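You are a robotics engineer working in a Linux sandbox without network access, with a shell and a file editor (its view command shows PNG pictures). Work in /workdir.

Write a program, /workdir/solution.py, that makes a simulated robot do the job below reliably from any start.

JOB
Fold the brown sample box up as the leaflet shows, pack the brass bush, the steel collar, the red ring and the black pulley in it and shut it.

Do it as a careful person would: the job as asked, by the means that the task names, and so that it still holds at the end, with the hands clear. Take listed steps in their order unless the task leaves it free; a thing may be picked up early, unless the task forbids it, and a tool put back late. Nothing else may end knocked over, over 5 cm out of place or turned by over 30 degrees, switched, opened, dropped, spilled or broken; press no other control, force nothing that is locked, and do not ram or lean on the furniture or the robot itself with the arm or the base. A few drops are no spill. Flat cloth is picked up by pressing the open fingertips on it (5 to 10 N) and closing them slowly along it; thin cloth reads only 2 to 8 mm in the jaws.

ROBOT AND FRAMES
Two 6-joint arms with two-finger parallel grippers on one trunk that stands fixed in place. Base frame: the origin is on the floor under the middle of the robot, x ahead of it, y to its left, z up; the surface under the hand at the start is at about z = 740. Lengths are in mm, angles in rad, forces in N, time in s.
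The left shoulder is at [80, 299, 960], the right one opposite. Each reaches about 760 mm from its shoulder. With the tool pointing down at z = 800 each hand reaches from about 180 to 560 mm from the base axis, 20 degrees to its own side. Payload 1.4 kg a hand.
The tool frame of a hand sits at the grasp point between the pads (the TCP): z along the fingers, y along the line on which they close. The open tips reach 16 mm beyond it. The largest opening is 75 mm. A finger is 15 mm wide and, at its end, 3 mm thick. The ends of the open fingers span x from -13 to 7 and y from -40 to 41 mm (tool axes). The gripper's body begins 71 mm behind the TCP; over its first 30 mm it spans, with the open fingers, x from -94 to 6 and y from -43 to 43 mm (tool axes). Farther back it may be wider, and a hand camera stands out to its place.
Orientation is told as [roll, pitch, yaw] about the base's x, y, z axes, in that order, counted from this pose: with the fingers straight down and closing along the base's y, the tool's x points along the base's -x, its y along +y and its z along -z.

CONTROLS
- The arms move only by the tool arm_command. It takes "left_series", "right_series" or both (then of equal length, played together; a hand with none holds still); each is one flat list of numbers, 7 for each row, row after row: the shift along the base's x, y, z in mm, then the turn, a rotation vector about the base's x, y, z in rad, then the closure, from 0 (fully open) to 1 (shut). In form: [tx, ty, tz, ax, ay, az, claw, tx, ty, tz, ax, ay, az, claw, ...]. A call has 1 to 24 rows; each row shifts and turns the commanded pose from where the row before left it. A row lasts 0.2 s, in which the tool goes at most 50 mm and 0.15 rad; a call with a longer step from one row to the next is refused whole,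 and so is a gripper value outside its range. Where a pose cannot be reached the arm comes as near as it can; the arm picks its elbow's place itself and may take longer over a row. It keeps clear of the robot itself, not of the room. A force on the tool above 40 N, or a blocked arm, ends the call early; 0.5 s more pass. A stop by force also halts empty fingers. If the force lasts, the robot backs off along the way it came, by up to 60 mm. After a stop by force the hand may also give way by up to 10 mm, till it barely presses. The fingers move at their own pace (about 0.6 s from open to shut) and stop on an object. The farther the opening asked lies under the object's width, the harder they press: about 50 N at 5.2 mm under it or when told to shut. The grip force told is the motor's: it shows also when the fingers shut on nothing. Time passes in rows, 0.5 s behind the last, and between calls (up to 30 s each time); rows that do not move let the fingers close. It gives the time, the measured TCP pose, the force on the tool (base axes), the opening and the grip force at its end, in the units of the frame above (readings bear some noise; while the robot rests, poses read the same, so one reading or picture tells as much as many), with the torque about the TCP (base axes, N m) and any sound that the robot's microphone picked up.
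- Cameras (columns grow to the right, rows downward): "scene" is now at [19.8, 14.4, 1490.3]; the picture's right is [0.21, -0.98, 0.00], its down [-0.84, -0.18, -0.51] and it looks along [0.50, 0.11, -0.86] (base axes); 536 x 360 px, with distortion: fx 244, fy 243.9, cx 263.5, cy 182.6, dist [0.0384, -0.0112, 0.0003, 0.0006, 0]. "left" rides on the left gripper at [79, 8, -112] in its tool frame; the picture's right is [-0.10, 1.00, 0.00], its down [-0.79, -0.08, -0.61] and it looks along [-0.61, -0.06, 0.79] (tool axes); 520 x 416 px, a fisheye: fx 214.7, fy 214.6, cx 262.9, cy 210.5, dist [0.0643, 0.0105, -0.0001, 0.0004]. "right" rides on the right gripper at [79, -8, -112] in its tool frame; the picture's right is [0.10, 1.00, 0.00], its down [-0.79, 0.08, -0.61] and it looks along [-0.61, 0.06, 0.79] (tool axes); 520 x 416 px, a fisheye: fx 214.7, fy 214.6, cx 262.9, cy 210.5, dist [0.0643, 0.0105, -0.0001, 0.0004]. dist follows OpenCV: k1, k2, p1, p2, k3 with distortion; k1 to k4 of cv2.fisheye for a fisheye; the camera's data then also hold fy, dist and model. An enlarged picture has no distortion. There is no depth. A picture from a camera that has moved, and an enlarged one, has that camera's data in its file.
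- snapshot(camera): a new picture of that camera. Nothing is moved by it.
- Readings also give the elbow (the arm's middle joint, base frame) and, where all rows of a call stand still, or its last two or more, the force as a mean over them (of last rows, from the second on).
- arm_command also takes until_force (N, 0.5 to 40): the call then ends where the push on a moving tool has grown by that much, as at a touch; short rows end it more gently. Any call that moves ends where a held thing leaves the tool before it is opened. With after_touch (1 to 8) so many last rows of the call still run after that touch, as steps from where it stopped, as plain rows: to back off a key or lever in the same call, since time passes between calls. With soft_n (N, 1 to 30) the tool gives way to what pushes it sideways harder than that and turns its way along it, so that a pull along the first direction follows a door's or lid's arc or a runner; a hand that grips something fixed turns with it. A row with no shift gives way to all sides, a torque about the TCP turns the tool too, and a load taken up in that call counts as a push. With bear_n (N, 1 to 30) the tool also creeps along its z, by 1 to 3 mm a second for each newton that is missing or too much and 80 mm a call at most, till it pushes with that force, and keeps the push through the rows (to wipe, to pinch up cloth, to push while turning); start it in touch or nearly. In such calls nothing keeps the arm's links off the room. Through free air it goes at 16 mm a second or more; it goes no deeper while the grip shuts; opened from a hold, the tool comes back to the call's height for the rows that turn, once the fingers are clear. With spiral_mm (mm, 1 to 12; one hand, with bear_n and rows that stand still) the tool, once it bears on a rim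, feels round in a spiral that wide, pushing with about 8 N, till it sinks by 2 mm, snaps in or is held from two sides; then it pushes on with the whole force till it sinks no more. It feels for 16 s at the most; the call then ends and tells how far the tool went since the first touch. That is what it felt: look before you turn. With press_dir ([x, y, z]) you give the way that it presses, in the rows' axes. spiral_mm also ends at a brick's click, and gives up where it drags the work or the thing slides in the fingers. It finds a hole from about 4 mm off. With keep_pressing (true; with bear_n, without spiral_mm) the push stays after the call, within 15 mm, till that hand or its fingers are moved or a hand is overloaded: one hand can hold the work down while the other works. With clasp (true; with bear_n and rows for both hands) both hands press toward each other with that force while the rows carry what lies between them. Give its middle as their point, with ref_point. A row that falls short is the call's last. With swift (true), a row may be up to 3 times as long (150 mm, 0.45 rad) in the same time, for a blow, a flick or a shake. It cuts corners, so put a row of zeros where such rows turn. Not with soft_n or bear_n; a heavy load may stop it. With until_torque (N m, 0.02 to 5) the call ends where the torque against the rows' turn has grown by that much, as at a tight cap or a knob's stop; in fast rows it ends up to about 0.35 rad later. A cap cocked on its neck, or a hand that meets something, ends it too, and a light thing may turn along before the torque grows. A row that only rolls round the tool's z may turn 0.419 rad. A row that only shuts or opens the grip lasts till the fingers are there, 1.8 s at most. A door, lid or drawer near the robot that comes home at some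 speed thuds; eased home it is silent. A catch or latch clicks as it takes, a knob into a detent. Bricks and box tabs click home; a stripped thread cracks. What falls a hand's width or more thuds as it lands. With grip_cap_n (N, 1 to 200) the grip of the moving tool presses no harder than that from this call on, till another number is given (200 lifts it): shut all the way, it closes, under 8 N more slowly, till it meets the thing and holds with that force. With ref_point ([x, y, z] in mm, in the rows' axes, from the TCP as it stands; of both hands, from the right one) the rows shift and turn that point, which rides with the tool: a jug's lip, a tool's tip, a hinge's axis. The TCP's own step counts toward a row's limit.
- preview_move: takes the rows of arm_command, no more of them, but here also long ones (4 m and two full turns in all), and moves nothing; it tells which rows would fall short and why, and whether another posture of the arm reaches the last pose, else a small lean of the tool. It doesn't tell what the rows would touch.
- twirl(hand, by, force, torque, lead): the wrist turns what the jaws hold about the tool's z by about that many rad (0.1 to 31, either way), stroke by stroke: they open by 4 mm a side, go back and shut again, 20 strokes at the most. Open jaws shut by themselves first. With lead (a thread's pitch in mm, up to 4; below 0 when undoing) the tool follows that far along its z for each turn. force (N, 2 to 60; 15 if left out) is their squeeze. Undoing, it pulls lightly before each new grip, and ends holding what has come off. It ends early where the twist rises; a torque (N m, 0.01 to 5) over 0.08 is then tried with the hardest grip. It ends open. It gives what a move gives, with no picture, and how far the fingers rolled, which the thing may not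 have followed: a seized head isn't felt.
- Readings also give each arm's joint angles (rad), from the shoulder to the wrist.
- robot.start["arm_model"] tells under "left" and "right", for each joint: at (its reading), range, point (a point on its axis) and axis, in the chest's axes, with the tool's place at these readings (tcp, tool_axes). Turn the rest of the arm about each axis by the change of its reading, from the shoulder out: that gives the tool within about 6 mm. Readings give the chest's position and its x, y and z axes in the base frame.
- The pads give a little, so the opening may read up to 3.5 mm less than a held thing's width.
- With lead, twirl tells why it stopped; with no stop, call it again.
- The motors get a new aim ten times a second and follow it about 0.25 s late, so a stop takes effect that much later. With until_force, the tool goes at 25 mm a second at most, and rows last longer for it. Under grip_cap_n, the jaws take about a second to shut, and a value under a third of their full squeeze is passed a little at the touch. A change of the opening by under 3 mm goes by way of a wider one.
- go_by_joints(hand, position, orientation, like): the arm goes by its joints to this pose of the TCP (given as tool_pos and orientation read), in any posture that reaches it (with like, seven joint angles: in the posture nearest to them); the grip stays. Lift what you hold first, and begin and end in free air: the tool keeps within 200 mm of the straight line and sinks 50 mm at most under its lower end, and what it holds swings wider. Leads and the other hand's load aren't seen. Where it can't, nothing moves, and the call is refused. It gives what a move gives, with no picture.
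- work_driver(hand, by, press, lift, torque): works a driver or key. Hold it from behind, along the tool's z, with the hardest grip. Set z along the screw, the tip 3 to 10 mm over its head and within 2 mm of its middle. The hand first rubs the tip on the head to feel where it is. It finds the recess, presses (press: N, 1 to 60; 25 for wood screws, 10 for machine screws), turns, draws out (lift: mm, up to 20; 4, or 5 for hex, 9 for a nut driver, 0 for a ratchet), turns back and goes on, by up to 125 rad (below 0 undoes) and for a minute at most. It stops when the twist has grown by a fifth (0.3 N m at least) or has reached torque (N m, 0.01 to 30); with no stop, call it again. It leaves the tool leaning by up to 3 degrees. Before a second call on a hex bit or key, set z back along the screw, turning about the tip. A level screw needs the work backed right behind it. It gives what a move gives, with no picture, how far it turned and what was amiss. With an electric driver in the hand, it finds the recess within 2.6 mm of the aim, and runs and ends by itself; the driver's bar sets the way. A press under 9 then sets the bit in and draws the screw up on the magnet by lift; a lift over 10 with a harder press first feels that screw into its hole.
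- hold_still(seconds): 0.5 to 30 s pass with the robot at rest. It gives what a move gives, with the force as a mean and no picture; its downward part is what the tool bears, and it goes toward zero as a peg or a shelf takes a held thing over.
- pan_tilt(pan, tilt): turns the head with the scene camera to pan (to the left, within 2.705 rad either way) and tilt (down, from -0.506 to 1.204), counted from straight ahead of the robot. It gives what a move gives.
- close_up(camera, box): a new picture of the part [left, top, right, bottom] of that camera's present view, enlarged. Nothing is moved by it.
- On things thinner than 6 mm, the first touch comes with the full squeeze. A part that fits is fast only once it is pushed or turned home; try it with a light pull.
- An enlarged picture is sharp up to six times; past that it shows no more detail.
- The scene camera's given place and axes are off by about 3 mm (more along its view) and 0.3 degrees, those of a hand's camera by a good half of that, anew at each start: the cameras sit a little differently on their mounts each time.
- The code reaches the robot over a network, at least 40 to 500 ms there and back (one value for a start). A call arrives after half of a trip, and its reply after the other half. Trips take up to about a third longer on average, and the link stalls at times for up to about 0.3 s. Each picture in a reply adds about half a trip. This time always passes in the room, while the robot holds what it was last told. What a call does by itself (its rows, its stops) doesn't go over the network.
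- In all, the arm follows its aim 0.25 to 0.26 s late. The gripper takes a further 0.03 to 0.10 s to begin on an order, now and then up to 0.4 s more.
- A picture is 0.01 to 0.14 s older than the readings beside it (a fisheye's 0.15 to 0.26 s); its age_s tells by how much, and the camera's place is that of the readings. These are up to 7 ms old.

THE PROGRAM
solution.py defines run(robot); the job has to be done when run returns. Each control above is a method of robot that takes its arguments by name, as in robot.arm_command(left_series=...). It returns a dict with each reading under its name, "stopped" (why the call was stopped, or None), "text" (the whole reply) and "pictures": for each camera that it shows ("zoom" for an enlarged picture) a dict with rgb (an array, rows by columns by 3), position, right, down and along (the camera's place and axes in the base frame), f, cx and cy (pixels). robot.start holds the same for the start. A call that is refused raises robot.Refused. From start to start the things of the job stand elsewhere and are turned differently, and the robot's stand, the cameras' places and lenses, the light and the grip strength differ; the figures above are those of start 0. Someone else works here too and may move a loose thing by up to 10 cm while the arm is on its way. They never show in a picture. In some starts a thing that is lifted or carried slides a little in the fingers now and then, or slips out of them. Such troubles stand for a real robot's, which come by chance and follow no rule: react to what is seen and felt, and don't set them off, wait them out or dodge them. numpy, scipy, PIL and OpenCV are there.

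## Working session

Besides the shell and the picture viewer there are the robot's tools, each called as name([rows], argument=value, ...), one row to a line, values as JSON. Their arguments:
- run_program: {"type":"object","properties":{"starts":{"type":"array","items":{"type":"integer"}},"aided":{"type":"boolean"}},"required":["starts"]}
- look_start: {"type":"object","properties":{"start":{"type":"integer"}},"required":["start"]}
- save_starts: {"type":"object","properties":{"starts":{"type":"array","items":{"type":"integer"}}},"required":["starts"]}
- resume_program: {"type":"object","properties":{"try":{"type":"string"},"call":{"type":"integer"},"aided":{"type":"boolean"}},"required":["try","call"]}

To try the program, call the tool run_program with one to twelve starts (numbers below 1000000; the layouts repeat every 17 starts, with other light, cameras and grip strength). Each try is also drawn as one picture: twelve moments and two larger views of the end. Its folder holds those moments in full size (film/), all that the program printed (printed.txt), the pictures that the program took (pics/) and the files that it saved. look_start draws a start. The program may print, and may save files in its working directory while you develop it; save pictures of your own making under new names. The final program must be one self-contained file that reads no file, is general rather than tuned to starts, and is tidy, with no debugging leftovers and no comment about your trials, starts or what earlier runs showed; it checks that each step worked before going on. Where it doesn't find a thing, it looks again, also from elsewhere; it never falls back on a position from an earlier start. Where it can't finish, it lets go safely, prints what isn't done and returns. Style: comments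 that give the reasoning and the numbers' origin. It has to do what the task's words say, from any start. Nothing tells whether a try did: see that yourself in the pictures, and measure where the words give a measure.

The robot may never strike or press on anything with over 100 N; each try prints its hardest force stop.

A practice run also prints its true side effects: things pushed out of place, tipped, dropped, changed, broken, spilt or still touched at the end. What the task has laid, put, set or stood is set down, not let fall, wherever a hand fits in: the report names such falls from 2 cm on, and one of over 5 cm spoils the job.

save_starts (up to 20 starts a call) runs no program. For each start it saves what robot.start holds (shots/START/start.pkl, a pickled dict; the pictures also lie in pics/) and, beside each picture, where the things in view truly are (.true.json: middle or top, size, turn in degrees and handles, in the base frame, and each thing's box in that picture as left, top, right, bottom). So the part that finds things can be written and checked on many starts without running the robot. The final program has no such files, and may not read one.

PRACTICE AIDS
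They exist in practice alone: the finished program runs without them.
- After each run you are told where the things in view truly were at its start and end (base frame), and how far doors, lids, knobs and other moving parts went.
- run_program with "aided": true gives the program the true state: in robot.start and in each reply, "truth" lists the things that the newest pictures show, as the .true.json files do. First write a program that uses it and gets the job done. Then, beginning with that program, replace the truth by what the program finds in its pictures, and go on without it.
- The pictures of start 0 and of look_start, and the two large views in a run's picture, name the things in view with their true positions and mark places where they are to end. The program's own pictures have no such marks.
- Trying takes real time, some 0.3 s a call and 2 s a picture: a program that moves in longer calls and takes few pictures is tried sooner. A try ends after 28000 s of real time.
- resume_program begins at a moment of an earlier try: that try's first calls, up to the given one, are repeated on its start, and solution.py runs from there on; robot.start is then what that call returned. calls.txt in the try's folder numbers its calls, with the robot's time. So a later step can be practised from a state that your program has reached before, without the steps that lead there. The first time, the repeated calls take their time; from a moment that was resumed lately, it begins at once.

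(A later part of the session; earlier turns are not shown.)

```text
truly, at the start (base frame, mm): brown sample box middle [317.0, 218.0, 741.0], turned 179.0 degrees; brass bush middle [292.0, 491.0, 750.0], turned -33.0 degrees; brown sample box inside top [317.0, 217.0, 743.0], turned 179.0 degrees; steel collar middle [443.0, -172.0, 748.0], turned -105.0 degrees; red ring middle [325.0, -188.0, 749.0], turned -96.0 degrees; black pulley middle [549.0, 380.0, 749.0], turned -53.0 degrees; brown sample box lid middle [312.0, 22.0, 741.0], turned to 0.0 degrees (shut 90.0, open 0.0); brown sample box lid flap middle [310.0, -69.0, 741.0], turned to 0.0 degrees (shut 90.0, open 0.0); brown sample box right lid wing middle [207.0, 22.0, 741.0], turned to 0.0 degrees (shut 90.0, open 0.0); brown sample box back wall middle [314.0, 118.0, 741.0], turned to -0.0 degrees (shut 90.0, open 0.0); brown sample box left lid wing middle [417.0, 17.0, 741.0], turned to 0.0 degrees (shut 90.0, open 0.0); brown sample box right back ear middle [199.0, 121.0, 741.0], turned to 0.0 degrees (shut 90.0, open 0.0); brown sample box front wall middle [319.0, 319.0, 741.0], turned to -0.0 degrees (shut 90.0, open 0.0); brown sample box wall top middle [320.0, 346.0, 741.0], turned to -0.0 degrees (shut 90.0, open 0.0); brown sample box right front ear middle [204.0, 323.0, 741.0], turned to -0.0 degrees (shut 90.0, open 0.0); brown sample box right side middle [201.0, 221.0, 741.0], turned to 0.0 degrees (shut 90.0, open 0.0)
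truly, at the end (base frame, mm): brown sample box inside top [387.0, 1.0, 743.0], turned 179.0 degrees; brown sample box wall top middle [388.0, 76.0, 790.0], turned to 79.3 degrees (shut 90.0, open 0.0); brown sample box front wall middle [388.0, 79.0, 766.0], turned to 89.5 degrees (shut 90.0, open 0.0); brown sample box inner wall middle [388.0, 72.0, 767.0], turned to 99.7 degrees (shut 90.0, open 0.0); brown sample box back wall middle [386.0, -74.0, 766.0], turned to 90.5 degrees (shut 90.0, open 0.0); brown sample box right side middle [296.0, 4.0, 766.0], turned to 89.5 degrees (shut 90.0, open 0.0); brown sample box right lid wing middle [300.0, 1.0, 768.0], turned to 87.8 degrees (shut 90.0, open 0.0); brown sample box lid middle [387.0, -2.0, 786.0], turned to 92.2 degrees (shut 90.0, open 0.0); brown sample box left side middle [479.0, 1.0, 766.0], turned to 89.5 degrees (shut 90.0, open 0.0); box leaflet middle [714.0, 170.0, 873.0], turned -90.0 degrees
truly, parts that move: brown sample box lid turns from 90 (shut) to 0 (open) degrees: 0 at the start, -1.8 to 92.2 on the way, 92.2 at the end; brown sample box lid flap turns from 90 (shut) to 0 (open) degrees: 0 at the start, 0 to 140.5 on the way, 88.2 at the end; brown sample box right lid wing turns from 90 (shut) to 0 (open) degrees: 0 at the start, 0 to 139.4 on the way, 87.8 at the end; brown sample box back wall turns from 90 (shut) to 0 (open) degrees: -0 at the start, -1.6 to 90.5 on the way, 90.5 at the end; brown sample box left lid wing turns from 90 (shut) to 0 (open) degrees: 0 at the start, 0 to 140.3 on the way, 87.8 at the end; brown sample box right back ear turns from 90 (shut) to 0 (open) degrees: 0 at the start, -5.1 to 135.1 on the way, 90.1 at the end; brown sample box front wall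 turns from 90 (shut) to 0 (open) degrees: -0 at the start, -0.5 to 91.7 on the way, 89.5 at the end; brown sample box wall top turns from 90 (shut) to 0 (open) degrees: -0 at the start, -0.1 to 97.3 on the way, 79.3 at the end

start 145: the program ran to its end; ended at 1158 s after 710 calls; force stops 0; side effects: none; picture: runs/091_start145/film.png
truly, at the start (base frame, mm): brown sample box middle [445.0, 135.0, 741.0], turned 178.0 degrees; brass bush middle [498.0, 405.0, 750.0], turned -80.0 degrees; brown sample box inside top [445.0, 133.0, 743.0], turned 178.0 degrees; steel collar middle [605.0, -277.0, 748.0], turned -62.0 degrees; red ring middle [363.0, -305.0, 749.0], turned 108.0 degrees; black pulley middle [575.0, 349.0, 749.0], turned -104.0 degrees; brown sample box right lid wing middle [334.0, -62.0, 741.0], turned to 0.0 degrees (shut 90.0, open 0.0); brown sample box right front ear middle [332.0, 240.0, 741.0], turned to -0.0 degrees (shut 90.0, open 0.0); brown sample box right side middle [329.0, 138.0, 741.0], turned to 0.0 degrees (shut 90.0, open 0.0); brown sample box front wall middle [448.0, 235.0, 741.0], turned to -0.0 degrees (shut 90.0, open 0.0); brown sample box lid middle [440.0, -61.0, 741.0], turned to 0.0 degrees (shut 90.0, open 0.0); brown sample box wall top middle [448.0, 263.0, 741.0], turned to -0.0 degrees (shut 90.0, open 0.0); brown sample box lid flap middle [437.0, -152.0, 741.0], turned to 0.0 degrees (shut 90.0, open 0.0); brown sample box right back ear middle [327.0, 38.0, 741.0], turned to 0.0 degrees (shut 90.0, open 0.0); brown sample box inner wall middle [449.0, 290.0, 741.0], turned to 0.0 degrees (shut 90.0, open 0.0); brown sample box back wall middle [442.0, 34.0, 741.0], turned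 to -0.0 degrees (shut 90.0, open 0.0)
truly, at the end (base frame, mm): brown sample box inside top [392.0, 11.0, 743.0], turned 178.0 degrees; brown sample box wall top middle [395.0, 86.0, 790.0], turned to 79.1 degrees (shut 90.0, open 0.0); brown sample box front wall middle [395.0, 89.0, 766.0], turned to 89.5 degrees (shut 90.0, open 0.0); brown sample box inner wall middle [395.0, 82.0, 767.0], turned to 99.9 degrees (shut 90.0, open 0.0); brown sample box back wall middle [389.0, -64.0, 766.0], turned to 90.5 degrees (shut 90.0, open 0.0); brown sample box right side middle [300.0, 16.0, 766.0], turned to 89.5 degrees (shut 90.0, open 0.0); brown sample box right lid wing middle [304.0, 14.0, 768.0], turned to 87.8 degrees (shut 90.0, open 0.0); brown sample box lid middle [392.0, 8.0, 786.0], turned to 92.1 degrees (shut 90.0, open 0.0); brown sample box left side middle [484.0, 9.0, 766.0], turned to 89.5 degrees (shut 90.0, open 0.0)
truly, parts that move: brown sample box right lid wing turns from 90 (shut) to 0 (open) degrees: 0 at the start, 0 to 136.9 on the way, 87.8 at the end; brown sample box right front ear turns from 90 (shut) to 0 (open) degrees: -0 at the start, -5.8 to 137.6 on the way, 89.6 at the end; brown sample box right side turns from 90 (shut) to 0 (open) degrees: 0 at the start, 0 to 138.6 on the way, 89.5 at the end; brown sample box front wall turns from 90 (shut) to 0 (open) degrees: -0 at the start, -0.3 to 93.5 on the way, 89.5 at the end; brown sample box lid turns from 90 (shut) to 0 (open) degrees: 0 at the start, -1.7 to 92.1 on the way, 92.1 at the end; brown sample box wall top turns from 90 (shut) to 0 (open) degrees: -0 at the start, -0.2 to 97.6 on the way, 79.1 at the end; brown sample box lid flap turns from 90 (shut)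 to 0 (open) degrees: 0 at the start, 0 to 139.2 on the way, 88.2 at the end; brown sample box right back ear turns from 90 (shut) to 0 (open) degrees: 0 at the start, -6 to 140.1 on the way, 91.5 at the end

start 146: the program ran to its end; ended at 1281 s after 723 calls; force stops 1, the hardest at 40 N; side effects: none; picture: runs/091_start146/film.png
truly, at the start (base frame, mm): brown sample box middle [325.0, 171.0, 741.0], turned 160.0 degrees; brass bush middle [602.0, 380.0, 750.0], turned 170.0 degrees; brown sample box inside top [324.0, 169.0, 743.0], turned 160.0 degrees; steel collar middle [348.0, -210.0, 748.0], turned -79.0 degrees; red ring middle [425.0, -267.0, 749.0], turned -60.0 degrees; black pulley middle [411.0, 460.0, 749.0], turned 146.0 degrees; brown sample box lid middle [257.0, -13.0, 741.0], turned to 0.0 degrees (shut 90.0, open 0.0); brown sample box lid flap middle [226.0, -99.0, 741.0], turned to 0.0 degrees (shut 90.0, open 0.0); brown sample box front wall middle [359.0, 265.0, 741.0], turned to -0.0 degrees (shut 90.0, open 0.0); brown sample box right front ear middle [251.0, 307.0, 741.0], turned to -0.0 degrees (shut 90.0, open 0.0); brown sample box left lid wing middle [355.0, -53.0, 741.0], turned to 0.0 degrees (shut 90.0, open 0.0); brown sample box wall top middle [369.0, 291.0, 741.0], turned to -0.0 degrees (shut 90.0, open 0.0); brown sample box right side middle [216.0, 211.0, 741.0], turned to 0.0 degrees (shut 90.0, open 0.0); brown sample box inner wall middle [378.0, 316.0, 741.0], turned to 0.0 degrees (shut 90.0, open 0.0); brown sample box back wall middle [290.0, 76.0, 741.0], turned to -0.0 degrees (shut 90.0, open 0.0); brown sample box right lid wing middle [157.0, 20.0, 741.0], turned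 to 0.0 degrees (shut 90.0, open 0.0)
truly, at the end (base frame, mm): brown sample box wall top middle [410.0, 82.0, 790.0], turned to 79.9 degrees (shut 90.0, open 0.0); brown sample box back wall middle [399.0, -67.0, 766.0], turned to 90.5 degrees (shut 90.0, open 0.0); brown sample box front wall middle [410.0, 86.0, 766.0], turned to 89.5 degrees (shut 90.0, open 0.0); brown sample box inner wall middle [410.0, 78.0, 767.0], turned to 99.1 degrees (shut 90.0, open 0.0); brown sample box right side middle [313.0, 16.0, 766.0], turned to 89.5 degrees (shut 90.0, open 0.0); brown sample box right lid wing middle [317.0, 13.0, 768.0], turned to 87.8 degrees (shut 90.0, open 0.0); brown sample box lid middle [404.0, 4.0, 786.0], turned to 92.2 degrees (shut 90.0, open 0.0); brown sample box left side middle [496.0, 2.0, 766.0], turned to 89.5 degrees (shut 90.0, open 0.0); box leaflet middle [641.0, 102.0, 873.0], turned -92.0 degrees; stores carton middle [734.0, -362.0, 787.0], turned -87.0 degrees
truly, parts that move: brown sample box lid turns from 90 (shut) to 0 (open) degrees: 0 at the start, -1.9 to 92.2 on the way, 92.2 at the end; brown sample box lid flap turns from 90 (shut) to 0 (open) degrees: 0 at the start, 0 to 138 on the way, 88.1 at the end; brown sample box front wall turns from 90 (shut) to 0 (open) degrees: -0 at the start, -0.6 to 91.7 on the way, 89.5 at the end; brown sample box right front ear turns from 90 (shut) to 0 (open) degrees: -0 at the start, -10.5 to 137.3 on the way, 89.6 at the end; brown sample box left lid wing turns from 90 (shut) to 0 (open) degrees: 0 at the start, 0 to 140.3 on the way, 87.8 at the end; brown sample box wall top turns from 90 (shut) to 0 (open) degrees: -0 at the start, -0.2 to 96.6 on the way, 79.9 at the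 end; brown sample box right side turns from 90 (shut) to 0 (open) degrees: 0 at the start, 0 to 141.2 on the way, 89.5 at the end; brown sample box inner wall turns from 90 (shut) to 0 (open) degrees: 0 at the start, 0 to 109.7 on the way, 99.1 at the end

start 147: the program ran to its end; ended at 1218 s after 735 calls; force stops 1, the hardest at 40 N; side effects: none; picture: runs/091_start147/film.png
truly, at the start (base frame, mm): brown sample box middle [439.0, -64.0, 741.0], turned 21.0 degrees; brass bush middle [475.0, 361.0, 750.0], turned -2.0 degrees; brown sample box inside top [438.0, -62.0, 743.0], turned 21.0 degrees; steel collar middle [533.0, -351.0, 748.0], turned -146.0 degrees; red ring middle [325.0, -337.0, 749.0], turned 52.0 degrees; black pulley middle [552.0, 215.0, 749.0], turned -129.0 degrees; brown sample box left front ear middle [367.0, -201.0, 741.0], turned to -0.0 degrees (shut 90.0, open 0.0); brown sample box left lid wing middle [270.0, 86.0, 741.0], turned to 0.0 degrees (shut 90.0, open 0.0); brown sample box lid middle [370.0, 120.0, 741.0], turned to 0.0 degrees (shut 90.0, open 0.0); brown sample box lid flap middle [338.0, 205.0, 741.0], turned to 0.0 degrees (shut 90.0, open 0.0); brown sample box left side middle [331.0, -105.0, 741.0], turned to 0.0 degrees (shut 90.0, open 0.0); brown sample box front wall middle [474.0, -158.0, 741.0], turned to -0.0 degrees (shut 90.0, open 0.0); brown sample box wall top middle [484.0, -184.0, 741.0], turned to -0.0 degrees (shut 90.0, open 0.0); brown sample box back wall middle [404.0, 30.0, 741.0], turned to -0.0 degrees (shut 90.0, open 0.0); brown sample box inner wall middle [493.0, -209.0, 741.0], turned to 0.0 degrees (shut 90.0, open 0.0); brown sample box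 left back ear middle [296.0, -11.0, 741.0], turned to 0.0 degrees (shut 90.0, open 0.0)
truly, at the end (base frame, mm): brown sample box middle [394.0, -15.0, 741.0], turned 1.0 degrees; brown sample box inside top [394.0, -14.0, 743.0], turned 1.0 degrees; brown sample box wall top middle [396.0, -89.0, 790.0], turned to 80.1 degrees (shut 90.0, open 0.0); brown sample box front wall middle [396.0, -92.0, 766.0], turned to 89.5 degrees (shut 90.0, open 0.0); brown sample box inner wall middle [396.0, -85.0, 767.0], turned to 98.9 degrees (shut 90.0, open 0.0); brown sample box left back ear middle [328.0, 57.0, 766.0], turned to 90.0 degrees (shut 90.0, open 0.0); brown sample box back wall middle [393.0, 61.0, 766.0], turned to 90.5 degrees (shut 90.0, open 0.0); brown sample box left side middle [303.0, -17.0, 766.0], turned to 89.5 degrees (shut 90.0, open 0.0); brown sample box left lid wing middle [306.0, -15.0, 768.0], turned to 87.8 degrees (shut 90.0, open 0.0); brown sample box lid middle [394.0, -11.0, 786.0], turned to 92.2 degrees (shut 90.0, open 0.0); brown sample box right lid wing middle [482.0, -11.0, 768.0], turned to 87.8 degrees (shut 90.0, open 0.0); brown sample box right side middle [486.0, -14.0, 766.0], turned to 89.5 degrees (shut 90.0, open 0.0)
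truly, parts that move: brown sample box left front ear turns from 90 (shut) to 0 (open) degrees: -0 at the start, -6.8 to 137.1 on the way, 89.6 at the end; brown sample box left lid wing turns from 90 (shut) to 0 (open) degrees: 0 at the start, 0 to 137.7 on the way, 87.8 at the end; brown sample box lid turns from 90 (shut) to 0 (open) degrees: 0 at the start, -1.9 to 92.2 on the way, 92.2 at the end; brown sample box lid flap turns from 90 (shut) to 0 (open) degrees: 0 at the start, 0 to 139.2 on the way, 88.2 at the end; brown sample box left side turns from 90 (shut) to 0 (open) degrees: 0 at the start, 0 to 139.4 on the way, 89.5 at the end; brown sample box front wall turns from 90 (shut) to 0 (open) degrees: -0 at the start, -0.3 to 91.7 on the way, 89.5 at the end; brown sample box wall top turns from 90 (shut) to 0 (open) degrees: -0 at the start, -0.2 to 97.9 on the way, 80.1 at the end; brown sample box back wall turns from 90 (shut) to 0 (open) degrees: -0 at the start, -3.4 to 90.5 on the way, 90.5 at the end

start 148: the program ran to its end; ended at 1134 s after 676 calls; force stops 0; side effects: none; picture: runs/091_start148/film.png
truly, at the start (base frame, mm): brown sample box middle [492.0, 115.0, 741.0], turned 167.0 degrees; brass bush middle [693.0, 298.0, 750.0], turned 97.0 degrees; brown sample box inside top [492.0, 113.0, 743.0], turned 167.0 degrees; steel collar middle [492.0, -300.0, 748.0], turned 174.0 degrees; red ring middle [340.0, -250.0, 749.0], turned -98.0 degrees; black pulley middle [354.0, 354.0, 749.0], turned -39.0 degrees; brown sample box right lid wing middle [344.0, -55.0, 741.0], turned to 0.0 degrees (shut 90.0, open 0.0); brown sample box lid flap middle [426.0, -164.0, 741.0], turned to 0.0 degrees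 (shut 90.0, open 0.0); brown sample box lid middle [447.0, -76.0, 741.0], turned to 0.0 degrees (shut 90.0, open 0.0); brown sample box right front ear middle [403.0, 241.0, 741.0], turned to -0.0 degrees (shut 90.0, open 0.0); brown sample box right back ear middle [357.0, 44.0, 741.0], turned to 0.0 degrees (shut 90.0, open 0.0); brown sample box right side middle [380.0, 142.0, 741.0], turned to 0.0 degrees (shut 90.0, open 0.0); brown sample box back wall middle [469.0, 17.0, 741.0], turned to -0.0 degrees (shut 90.0, open 0.0); brown sample box left lid wing middle [548.0, -103.0, 741.0], turned to 0.0 degrees (shut 90.0, open 0.0); brown sample box front wall middle [515.0, 213.0, 741.0], turned to -0.0 degrees (shut 90.0, open 0.0); brown sample box wall top middle [522.0, 240.0, 741.0], turned to -0.0 degrees (shut 90.0, open 0.0)
truly, at the end (base frame, mm): brown sample box inside top [399.0, 6.0, 743.0], turned 176.0 degrees; brown sample box wall top middle [405.0, 82.0, 790.0], turned to 79.6 degrees (shut 90.0, open 0.0); brown sample box front wall middle [405.0, 85.0, 766.0], turned to 89.5 degrees (shut 90.0, open 0.0); brown sample box inner wall middle [405.0, 78.0, 767.0], turned to 99.4 degrees (shut 90.0, open 0.0); brown sample box back wall middle [394.0, -68.0, 766.0], turned to 90.5 degrees (shut 90.0, open 0.0); brown sample box right side middle [308.0, 15.0, 766.0], turned to 89.5 degrees (shut 90.0, open 0.0); brown sample box right lid wing middle [312.0, 12.0, 768.0], turned to 87.8 degrees (shut 90.0, open 0.0); brown sample box lid middle [399.0, 4.0, 786.0], turned to 92.1 degrees (shut 90.0, open 0.0); brown sample box left side middle [491.0, 1.0, 766.0], turned to 89.5 degrees (shut 90.0, open 0.0)
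truly, parts that move: brown sample box right lid wing turns from 90 (shut) to 0 (open) degrees: 0 at the start, 0 to 136.7 on the way, 87.8 at the end; brown sample box lid flap turns from 90 (shut) to 0 (open) degrees: 0 at the start, 0 to 139.6 on the way, 88.2 at the end; brown sample box lid turns from 90 (shut) to 0 (open) degrees: 0 at the start, -1.7 to 92.1 on the way, 92.1 at the end; brown sample box right front ear turns from 90 (shut) to 0 (open) degrees: -0 at the start, -4.6 to 137 on the way, 89.6 at the end; brown sample box right back ear turns from 90 (shut) to 0 (open) degrees: 0 at the start, -4.8 to 134.7 on the way, 91 at the end; brown sample box right side turns from 90 (shut) to 0 (open) degrees: 0 at the start, 0 to 137.8 on the way, 89.5 at the end; brown sample box back wall turns from 90 (shut) to 0 (open) degrees: -0 at the start, -1.8 to 90.5 on the way, 90.5 at the end; brown sample box left lid wing turns from 90 (shut) to 0 (open) degrees: 0 at the start, 0 to 138.7 on the way, 87.8 at the end

start 149: the program ran to its end; ended at 1142 s after 715 calls; force stops 0; side effects: none; picture: runs/091_start149/film.png
truly, at the start (base frame, mm): brown sample box middle [436.0, 118.0, 741.0], turned 173.0 degrees; brass bush middle [571.0, 396.0, 750.0], turned -47.0 degrees; brown sample box inside top [436.0, 116.0, 743.0], turned 173.0 degrees; steel collar middle [401.0, -210.0, 748.0], turned 13.0 degrees; red ring middle [431.0, -289.0, 749.0], turned 101.0 degrees; black pulley middle [316.0, 464.0, 749.0], turned -133.0 degrees; brown sample box right lid wing middle [308.0, -68.0, 741.0], turned to 0.0 degrees (shut 90.0, open 0.0); brown sample box lid middle [413.0, -77.0, 741.0], turned to 0.0 degrees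 (shut 90.0, open 0.0); brown sample box lid flap middle [403.0, -167.0, 741.0], turned to 0.0 degrees (shut 90.0, open 0.0); brown sample box right back ear middle [309.0, 32.0, 741.0], turned to 0.0 degrees (shut 90.0, open 0.0); brown sample box back wall middle [424.0, 18.0, 741.0], turned to -0.0 degrees (shut 90.0, open 0.0); brown sample box right side middle [321.0, 131.0, 741.0], turned to 0.0 degrees (shut 90.0, open 0.0); brown sample box right front ear middle [333.0, 233.0, 741.0], turned to -0.0 degrees (shut 90.0, open 0.0); brown sample box left lid wing middle [517.0, -92.0, 741.0], turned to 0.0 degrees (shut 90.0, open 0.0); brown sample box left back ear middle [539.0, 5.0, 741.0], turned to 0.0 degrees (shut 90.0, open 0.0); brown sample box front wall middle [447.0, 218.0, 741.0], turned to -0.0 degrees (shut 90.0, open 0.0)
truly, at the end (base frame, mm): brown sample box middle [387.0, 9.0, 741.0], turned 179.0 degrees; brown sample box inside top [387.0, 8.0, 743.0], turned 179.0 degrees; brown sample box wall top middle [388.0, 83.0, 790.0], turned to 80.0 degrees (shut 90.0, open 0.0); brown sample box front wall middle [388.0, 86.0, 766.0], turned to 89.5 degrees (shut 90.0, open 0.0); brown sample box inner wall middle [388.0, 79.0, 767.0], turned to 99.1 degrees (shut 90.0, open 0.0); brown sample box back wall middle [386.0, -67.0, 766.0], turned to 90.4 degrees (shut 90.0, open 0.0); brown sample box right side middle [295.0, 10.0, 766.0], turned to 89.5 degrees (shut 90.0, open 0.0); brown sample box right lid wing middle [299.0, 8.0, 768.0], turned to 87.8 degrees (shut 90.0, open 0.0); brown sample box lid middle [387.0, 5.0, 786.0], turned to 92.2 degrees (shut 90.0, open 0.0); brown sample box left side middle [478.0, 8.0, 766.0],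 turned to 89.5 degrees (shut 90.0, open 0.0)
truly, parts that move: brown sample box right lid wing turns from 90 (shut) to 0 (open) degrees: 0 at the start, 0 to 139.2 on the way, 87.8 at the end; brown sample box lid turns from 90 (shut) to 0 (open) degrees: 0 at the start, -1.8 to 92.2 on the way, 92.2 at the end; brown sample box lid flap turns from 90 (shut) to 0 (open) degrees: 0 at the start, -0.1 to 139.2 on the way, 88.1 at the end; brown sample box right back ear turns from 90 (shut) to 0 (open) degrees: 0 at the start, -6.6 to 135.8 on the way, 89.9 at the end; brown sample box back wall turns from 90 (shut) to 0 (open) degrees: -0 at the start, -1 to 90.5 on the way, 90.4 at the end; brown sample box right side turns from 90 (shut) to 0 (open) degrees: 0 at the start, 0 to 139 on the way, 89.5 at the end; brown sample box right front ear turns from 90 (shut) to 0 (open) degrees: -0 at the start, -6.4 to 137.5 on the way, 89.6 at the end; brown sample box left lid wing turns from 90 (shut) to 0 (open) degrees: 0 at the start, 0 to 138.3 on the way, 87.8 at the end

start 150: the program ran to its end; ended at 1129 s after 709 calls; force stops 1, the hardest at 40 N; side effects: none; picture: runs/091_start150/film.png
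truly, at the start (base frame, mm): brown sample box middle [423.0, 72.0, 741.0], turned -178.0 degrees; brass bush middle [537.0, 364.0, 750.0], turned 80.0 degrees; brown sample box inside top [423.0, 71.0, 743.0], turned -178.0 degrees; steel collar middle [529.0, -229.0, 748.0], turned -144.0 degrees; red ring middle [476.0, -354.0, 749.0], turned 84.0 degrees; black pulley middle [382.0, 372.0, 749.0], turned -6.0 degrees; brown sample box right front ear middle [303.0, 170.0, 741.0], turned to -0.0 degrees (shut 90.0, open 0.0); brown sample box wall top middle [418.0, 200.0, 741.0], turned to -0.0 degrees (shut 90.0, open 0.0); brown sample box inner wall middle [416.0, 227.0, 741.0], turned to 0.0 degrees (shut 90.0, open 0.0); brown sample box front wall middle [419.0, 173.0, 741.0], turned to -0.0 degrees (shut 90.0, open 0.0); brown sample box right lid wing middle [326.0, -131.0, 741.0], turned to 0.0 degrees (shut 90.0, open 0.0); brown sample box right back ear middle [311.0, -32.0, 741.0], turned to 0.0 degrees (shut 90.0, open 0.0); brown sample box right side middle [307.0, 68.0, 741.0], turned to 0.0 degrees (shut 90.0, open 0.0); brown sample box lid middle [431.0, -124.0, 741.0], turned to 0.0 degrees (shut 90.0, open 0.0); brown sample box back wall middle [427.0, -28.0, 741.0], turned to -0.0 degrees (shut 90.0, open 0.0); brown sample box lid flap middle [434.0, -215.0, 741.0], turned to 0.0 degrees (shut 90.0, open 0.0)
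truly, at the end (base frame, mm): brown sample box wall top middle [406.0, 77.0, 790.0], turned to 79.5 degrees (shut 90.0, open 0.0); brown sample box front wall middle [406.0, 80.0, 766.0], turned to 89.5 degrees (shut 90.0, open 0.0); brown sample box inner wall middle [406.0, 73.0, 767.0], turned to 99.5 degrees (shut 90.0, open 0.0); brown sample box back wall middle [402.0, -73.0, 766.0], turned to 90.3 degrees (shut 90.0, open 0.0); brown sample box right side middle [312.0, 5.0, 766.0], turned to 89.5 degrees (shut 90.0, open 0.0); brown sample box right lid wing middle [316.0, 3.0, 768.0], turned to 87.8 degrees (shut 90.0, open 0.0); brown sample box lid middle [404.0, -2.0, 786.0], turned to 92.3 degrees (shut 90.0, open 0.0); brown sample box left side middle [496.0, 1.0, 766.0], turned to 89.5 degrees (shut 90.0, open 0.0); box leaflet middle [683.0, 68.0, 873.0], turned -93.0 degrees
truly, parts that move: brown sample box right front ear turns from 90 (shut) to 0 (open) degrees: -0 at the start, -7.2 to 137.1 on the way, 89.6 at the end; brown sample box wall top turns from 90 (shut) to 0 (open) degrees: -0 at the start, -0.1 to 98.5 on the way, 79.5 at the end; brown sample box inner wall turns from 90 (shut) to 0 (open) degrees: 0 at the start, 0 to 109.7 on the way, 99.5 at the end; brown sample box front wall turns from 90 (shut) to 0 (open) degrees: -0 at the start, -0.2 to 91.7 on the way, 89.5 at the end; brown sample box right lid wing turns from 90 (shut) to 0 (open) degrees: 0 at the start, 0 to 138.8 on the way, 87.8 at the end; brown sample box right back ear turns from 90 (shut) to 0 (open) degrees: 0 at the start, -7.5 to 137.6 on the way, 89.8 at the end; brown sample box right side turns from 90 (shut) to 0 (open) degrees: 0 at the start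, 0 to 139.7 on the way, 89.5 at the end; brown sample box lid turns from 90 (shut) to 0 (open) degrees: 0 at the start, -1.8 to 92.3 on the way, 92.3 at the end

start 152: the program ran to its end; ended at 1089 s after 626 calls; force stops 0; side effects: none; picture: runs/091_start152/film.png
truly, at the start (base frame, mm): brown sample box middle [337.0, 34.0, 741.0], turned 156.0 degrees; brass bush middle [426.0, 267.0, 750.0], turned -120.0 degrees; brown sample box inside top [336.0, 32.0, 743.0], turned 156.0 degrees; steel collar middle [414.0, -435.0, 748.0], turned 108.0 degrees; red ring middle [373.0, -348.0, 749.0], turned 89.0 degrees; black pulley middle [232.0, 271.0, 749.0], turned -57.0 degrees; brown sample box lid middle [257.0, -146.0, 741.0], turned to 0.0 degrees (shut 90.0, open 0.0); brown sample box front wall middle [378.0, 126.0, 741.0], turned to -0.0 degrees (shut 90.0, open 0.0); brown sample box left lid wing middle [352.0, -191.0, 741.0], turned to 0.0 degrees (shut 90.0, open 0.0); brown sample box back wall middle [296.0, -58.0, 741.0], turned to -0.0 degrees (shut 90.0, open 0.0); brown sample box right side middle [231.0, 81.0, 741.0], turned to 0.0 degrees (shut 90.0, open 0.0); brown sample box wall top middle [389.0, 151.0, 741.0], turned to -0.0 degrees (shut 90.0, open 0.0); brown sample box left back ear middle [401.0, -105.0, 741.0], turned to 0.0 degrees (shut 90.0, open 0.0); brown sample box right front ear middle [273.0, 174.0, 741.0], turned to -0.0 degrees (shut 90.0, open 0.0); brown sample box inner wall middle [400.0, 175.0, 741.0], turned to 0.0 degrees (shut 90.0, open 0.0); brown sample box lid flap middle [220.0, -229.0, 741.0], turned to 0.0 degrees (shut 90.0, open 0.0)
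truly, at the end (base frame, mm): brown sample box inside top [395.0, 14.0, 743.0], turned 176.0 degrees; brown sample box wall top middle [400.0, 89.0, 790.0], turned to 80.0 degrees (shut 90.0, open 0.0); brown sample box front wall middle [400.0, 92.0, 766.0], turned to 89.5 degrees (shut 90.0, open 0.0); brown sample box inner wall middle [399.0, 85.0, 767.0], turned to 99.0 degrees (shut 90.0, open 0.0); brown sample box back wall middle [390.0, -61.0, 766.0], turned to 90.5 degrees (shut 90.0, open 0.0); brown sample box right side middle [303.0, 21.0, 766.0], turned to 89.6 degrees (shut 90.0, open 0.0); brown sample box right lid wing middle [307.0, 19.0, 768.0], turned to 87.8 degrees (shut 90.0, open 0.0); brown sample box lid middle [395.0, 11.0, 786.0], turned to 92.1 degrees (shut 90.0, open 0.0); brown sample box left side middle [487.0, 10.0, 766.0], turned to 89.6 degrees (shut 90.0, open 0.0)
truly, parts that move: brown sample box lid turns from 90 (shut) to 0 (open) degrees: 0 at the start, -1.7 to 92.1 on the way, 92.1 at the end; brown sample box front wall turns from 90 (shut) to 0 (open) degrees: -0 at the start, -0.3 to 91 on the way, 89.5 at the end; brown sample box left lid wing turns from 90 (shut) to 0 (open) degrees: 0 at the start, 0 to 139.1 on the way, 87.8 at the end; brown sample box back wall turns from 90 (shut) to 0 (open) degrees: -0 at the start, -2.4 to 90.6 on the way, 90.5 at the end; brown sample box right side turns from 90 (shut) to 0 (open) degrees: 0 at the start, 0 to 137.7 on the way, 89.6 at the end; brown sample box wall top turns from 90 (shut) to 0 (open) degrees: -0 at the start, -0.1 to 97.4 on the way, 80 at the end; brown sample box left back ear turns from 90 (shut) to 0 (open) degrees: 0 at the start, -5.9 to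 137.2 on the way, 92 at the end; brown sample box right front ear turns from 90 (shut) to 0 (open) degrees: -0 at the start, -4.4 to 137.9 on the way, 89.6 at the end

start 153: the program ran to its end; ended at 1179 s after 666 calls; force stops 0; side effects: none; picture: runs/091_start153/film.png
truly, at the start (base frame, mm): brown sample box middle [463.0, 143.0, 741.0], turned 170.0 degrees; brass bush middle [308.0, 501.0, 750.0], turned 49.0 degrees; brown sample box inside top [463.0, 141.0, 743.0], turned 170.0 degrees; steel collar middle [524.0, -161.0, 748.0], turned 71.0 degrees; red ring middle [423.0, -233.0, 749.0], turned 56.0 degrees; black pulley middle [324.0, 431.0, 749.0], turned 2.0 degrees; brown sample box right lid wing middle [325.0, -35.0, 741.0], turned to 0.0 degrees (shut 90.0, open 0.0); brown sample box right back ear middle [332.0, 64.0, 741.0], turned to 0.0 degrees (shut 90.0, open 0.0); brown sample box right front ear middle [367.0, 264.0, 741.0], turned to -0.0 degrees (shut 90.0, open 0.0); brown sample box lid middle [429.0, -50.0, 741.0], turned to 0.0 degrees (shut 90.0, open 0.0); brown sample box right side middle [349.0, 163.0, 741.0], turned to 0.0 degrees (shut 90.0, open 0.0); brown sample box lid flap middle [413.0, -140.0, 741.0], turned to 0.0 degrees (shut 90.0, open 0.0); brown sample box back wall middle [446.0, 44.0, 741.0], turned to -0.0 degrees (shut 90.0, open 0.0); brown sample box front wall middle [481.0, 242.0, 741.0], turned to -0.0 degrees (shut 90.0, open 0.0); brown sample box wall top middle [485.0, 269.0, 741.0], turned to -0.0 degrees (shut 90.0, open 0.0); brown sample box inner wall middle [490.0, 296.0, 741.0], turned to 0.0 degrees (shut 90.0, open 0.0)
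truly, at the end (base frame, mm): brown sample box inside top [407.0, 0.0, 743.0], turned 177.0 degrees; brown sample box wall top middle [411.0, 75.0, 790.0], turned to 80.0 degrees (shut 90.0, open 0.0); brown sample box front wall middle [411.0, 78.0, 766.0], turned to 89.5 degrees (shut 90.0, open 0.0); brown sample box inner wall middle [411.0, 71.0, 767.0], turned to 99.0 degrees (shut 90.0, open 0.0); brown sample box back wall middle [402.0, -74.0, 766.0], turned to 90.5 degrees (shut 90.0, open 0.0); brown sample box right side middle [315.0, 7.0, 766.0], turned to 89.5 degrees (shut 90.0, open 0.0); brown sample box right lid wing middle [319.0, 5.0, 768.0], turned to 87.8 degrees (shut 90.0, open 0.0); brown sample box lid middle [407.0, -3.0, 786.0], turned to 92.1 degrees (shut 90.0, open 0.0); brown sample box left side middle [498.0, -4.0, 766.0], turned to 89.5 degrees (shut 90.0, open 0.0)
truly, parts that move: brown sample box right lid wing turns from 90 (shut) to 0 (open) degrees: 0 at the start, 0 to 137 on the way, 87.8 at the end; brown sample box right back ear turns from 90 (shut) to 0 (open) degrees: 0 at the start, -2.9 to 136.9 on the way, 91.3 at the end; brown sample box right front ear turns from 90 (shut) to 0 (open) degrees: -0 at the start, -2.8 to 136.9 on the way, 89.6 at the end; brown sample box lid turns from 90 (shut) to 0 (open) degrees: 0 at the start, -1.7 to 92.1 on the way, 92.1 at the end; brown sample box right side turns from 90 (shut) to 0 (open) degrees: 0 at the start, 0 to 136.5 on the way, 89.5 at the end; brown sample box lid flap turns from 90 (shut) to 0 (open) degrees: 0 at the start, 0 to 139.6 on the way, 88.2 at the end; brown sample box back wall turns from 90 (shut) to 0 (open) degrees: -0 at the start, -1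 to 90.6 on the way, 90.5 at the end; brown sample box front wall turns from 90 (shut) to 0 (open) degrees: -0 at the start, -0.4 to 92.8 on the way, 89.5 at the end
```

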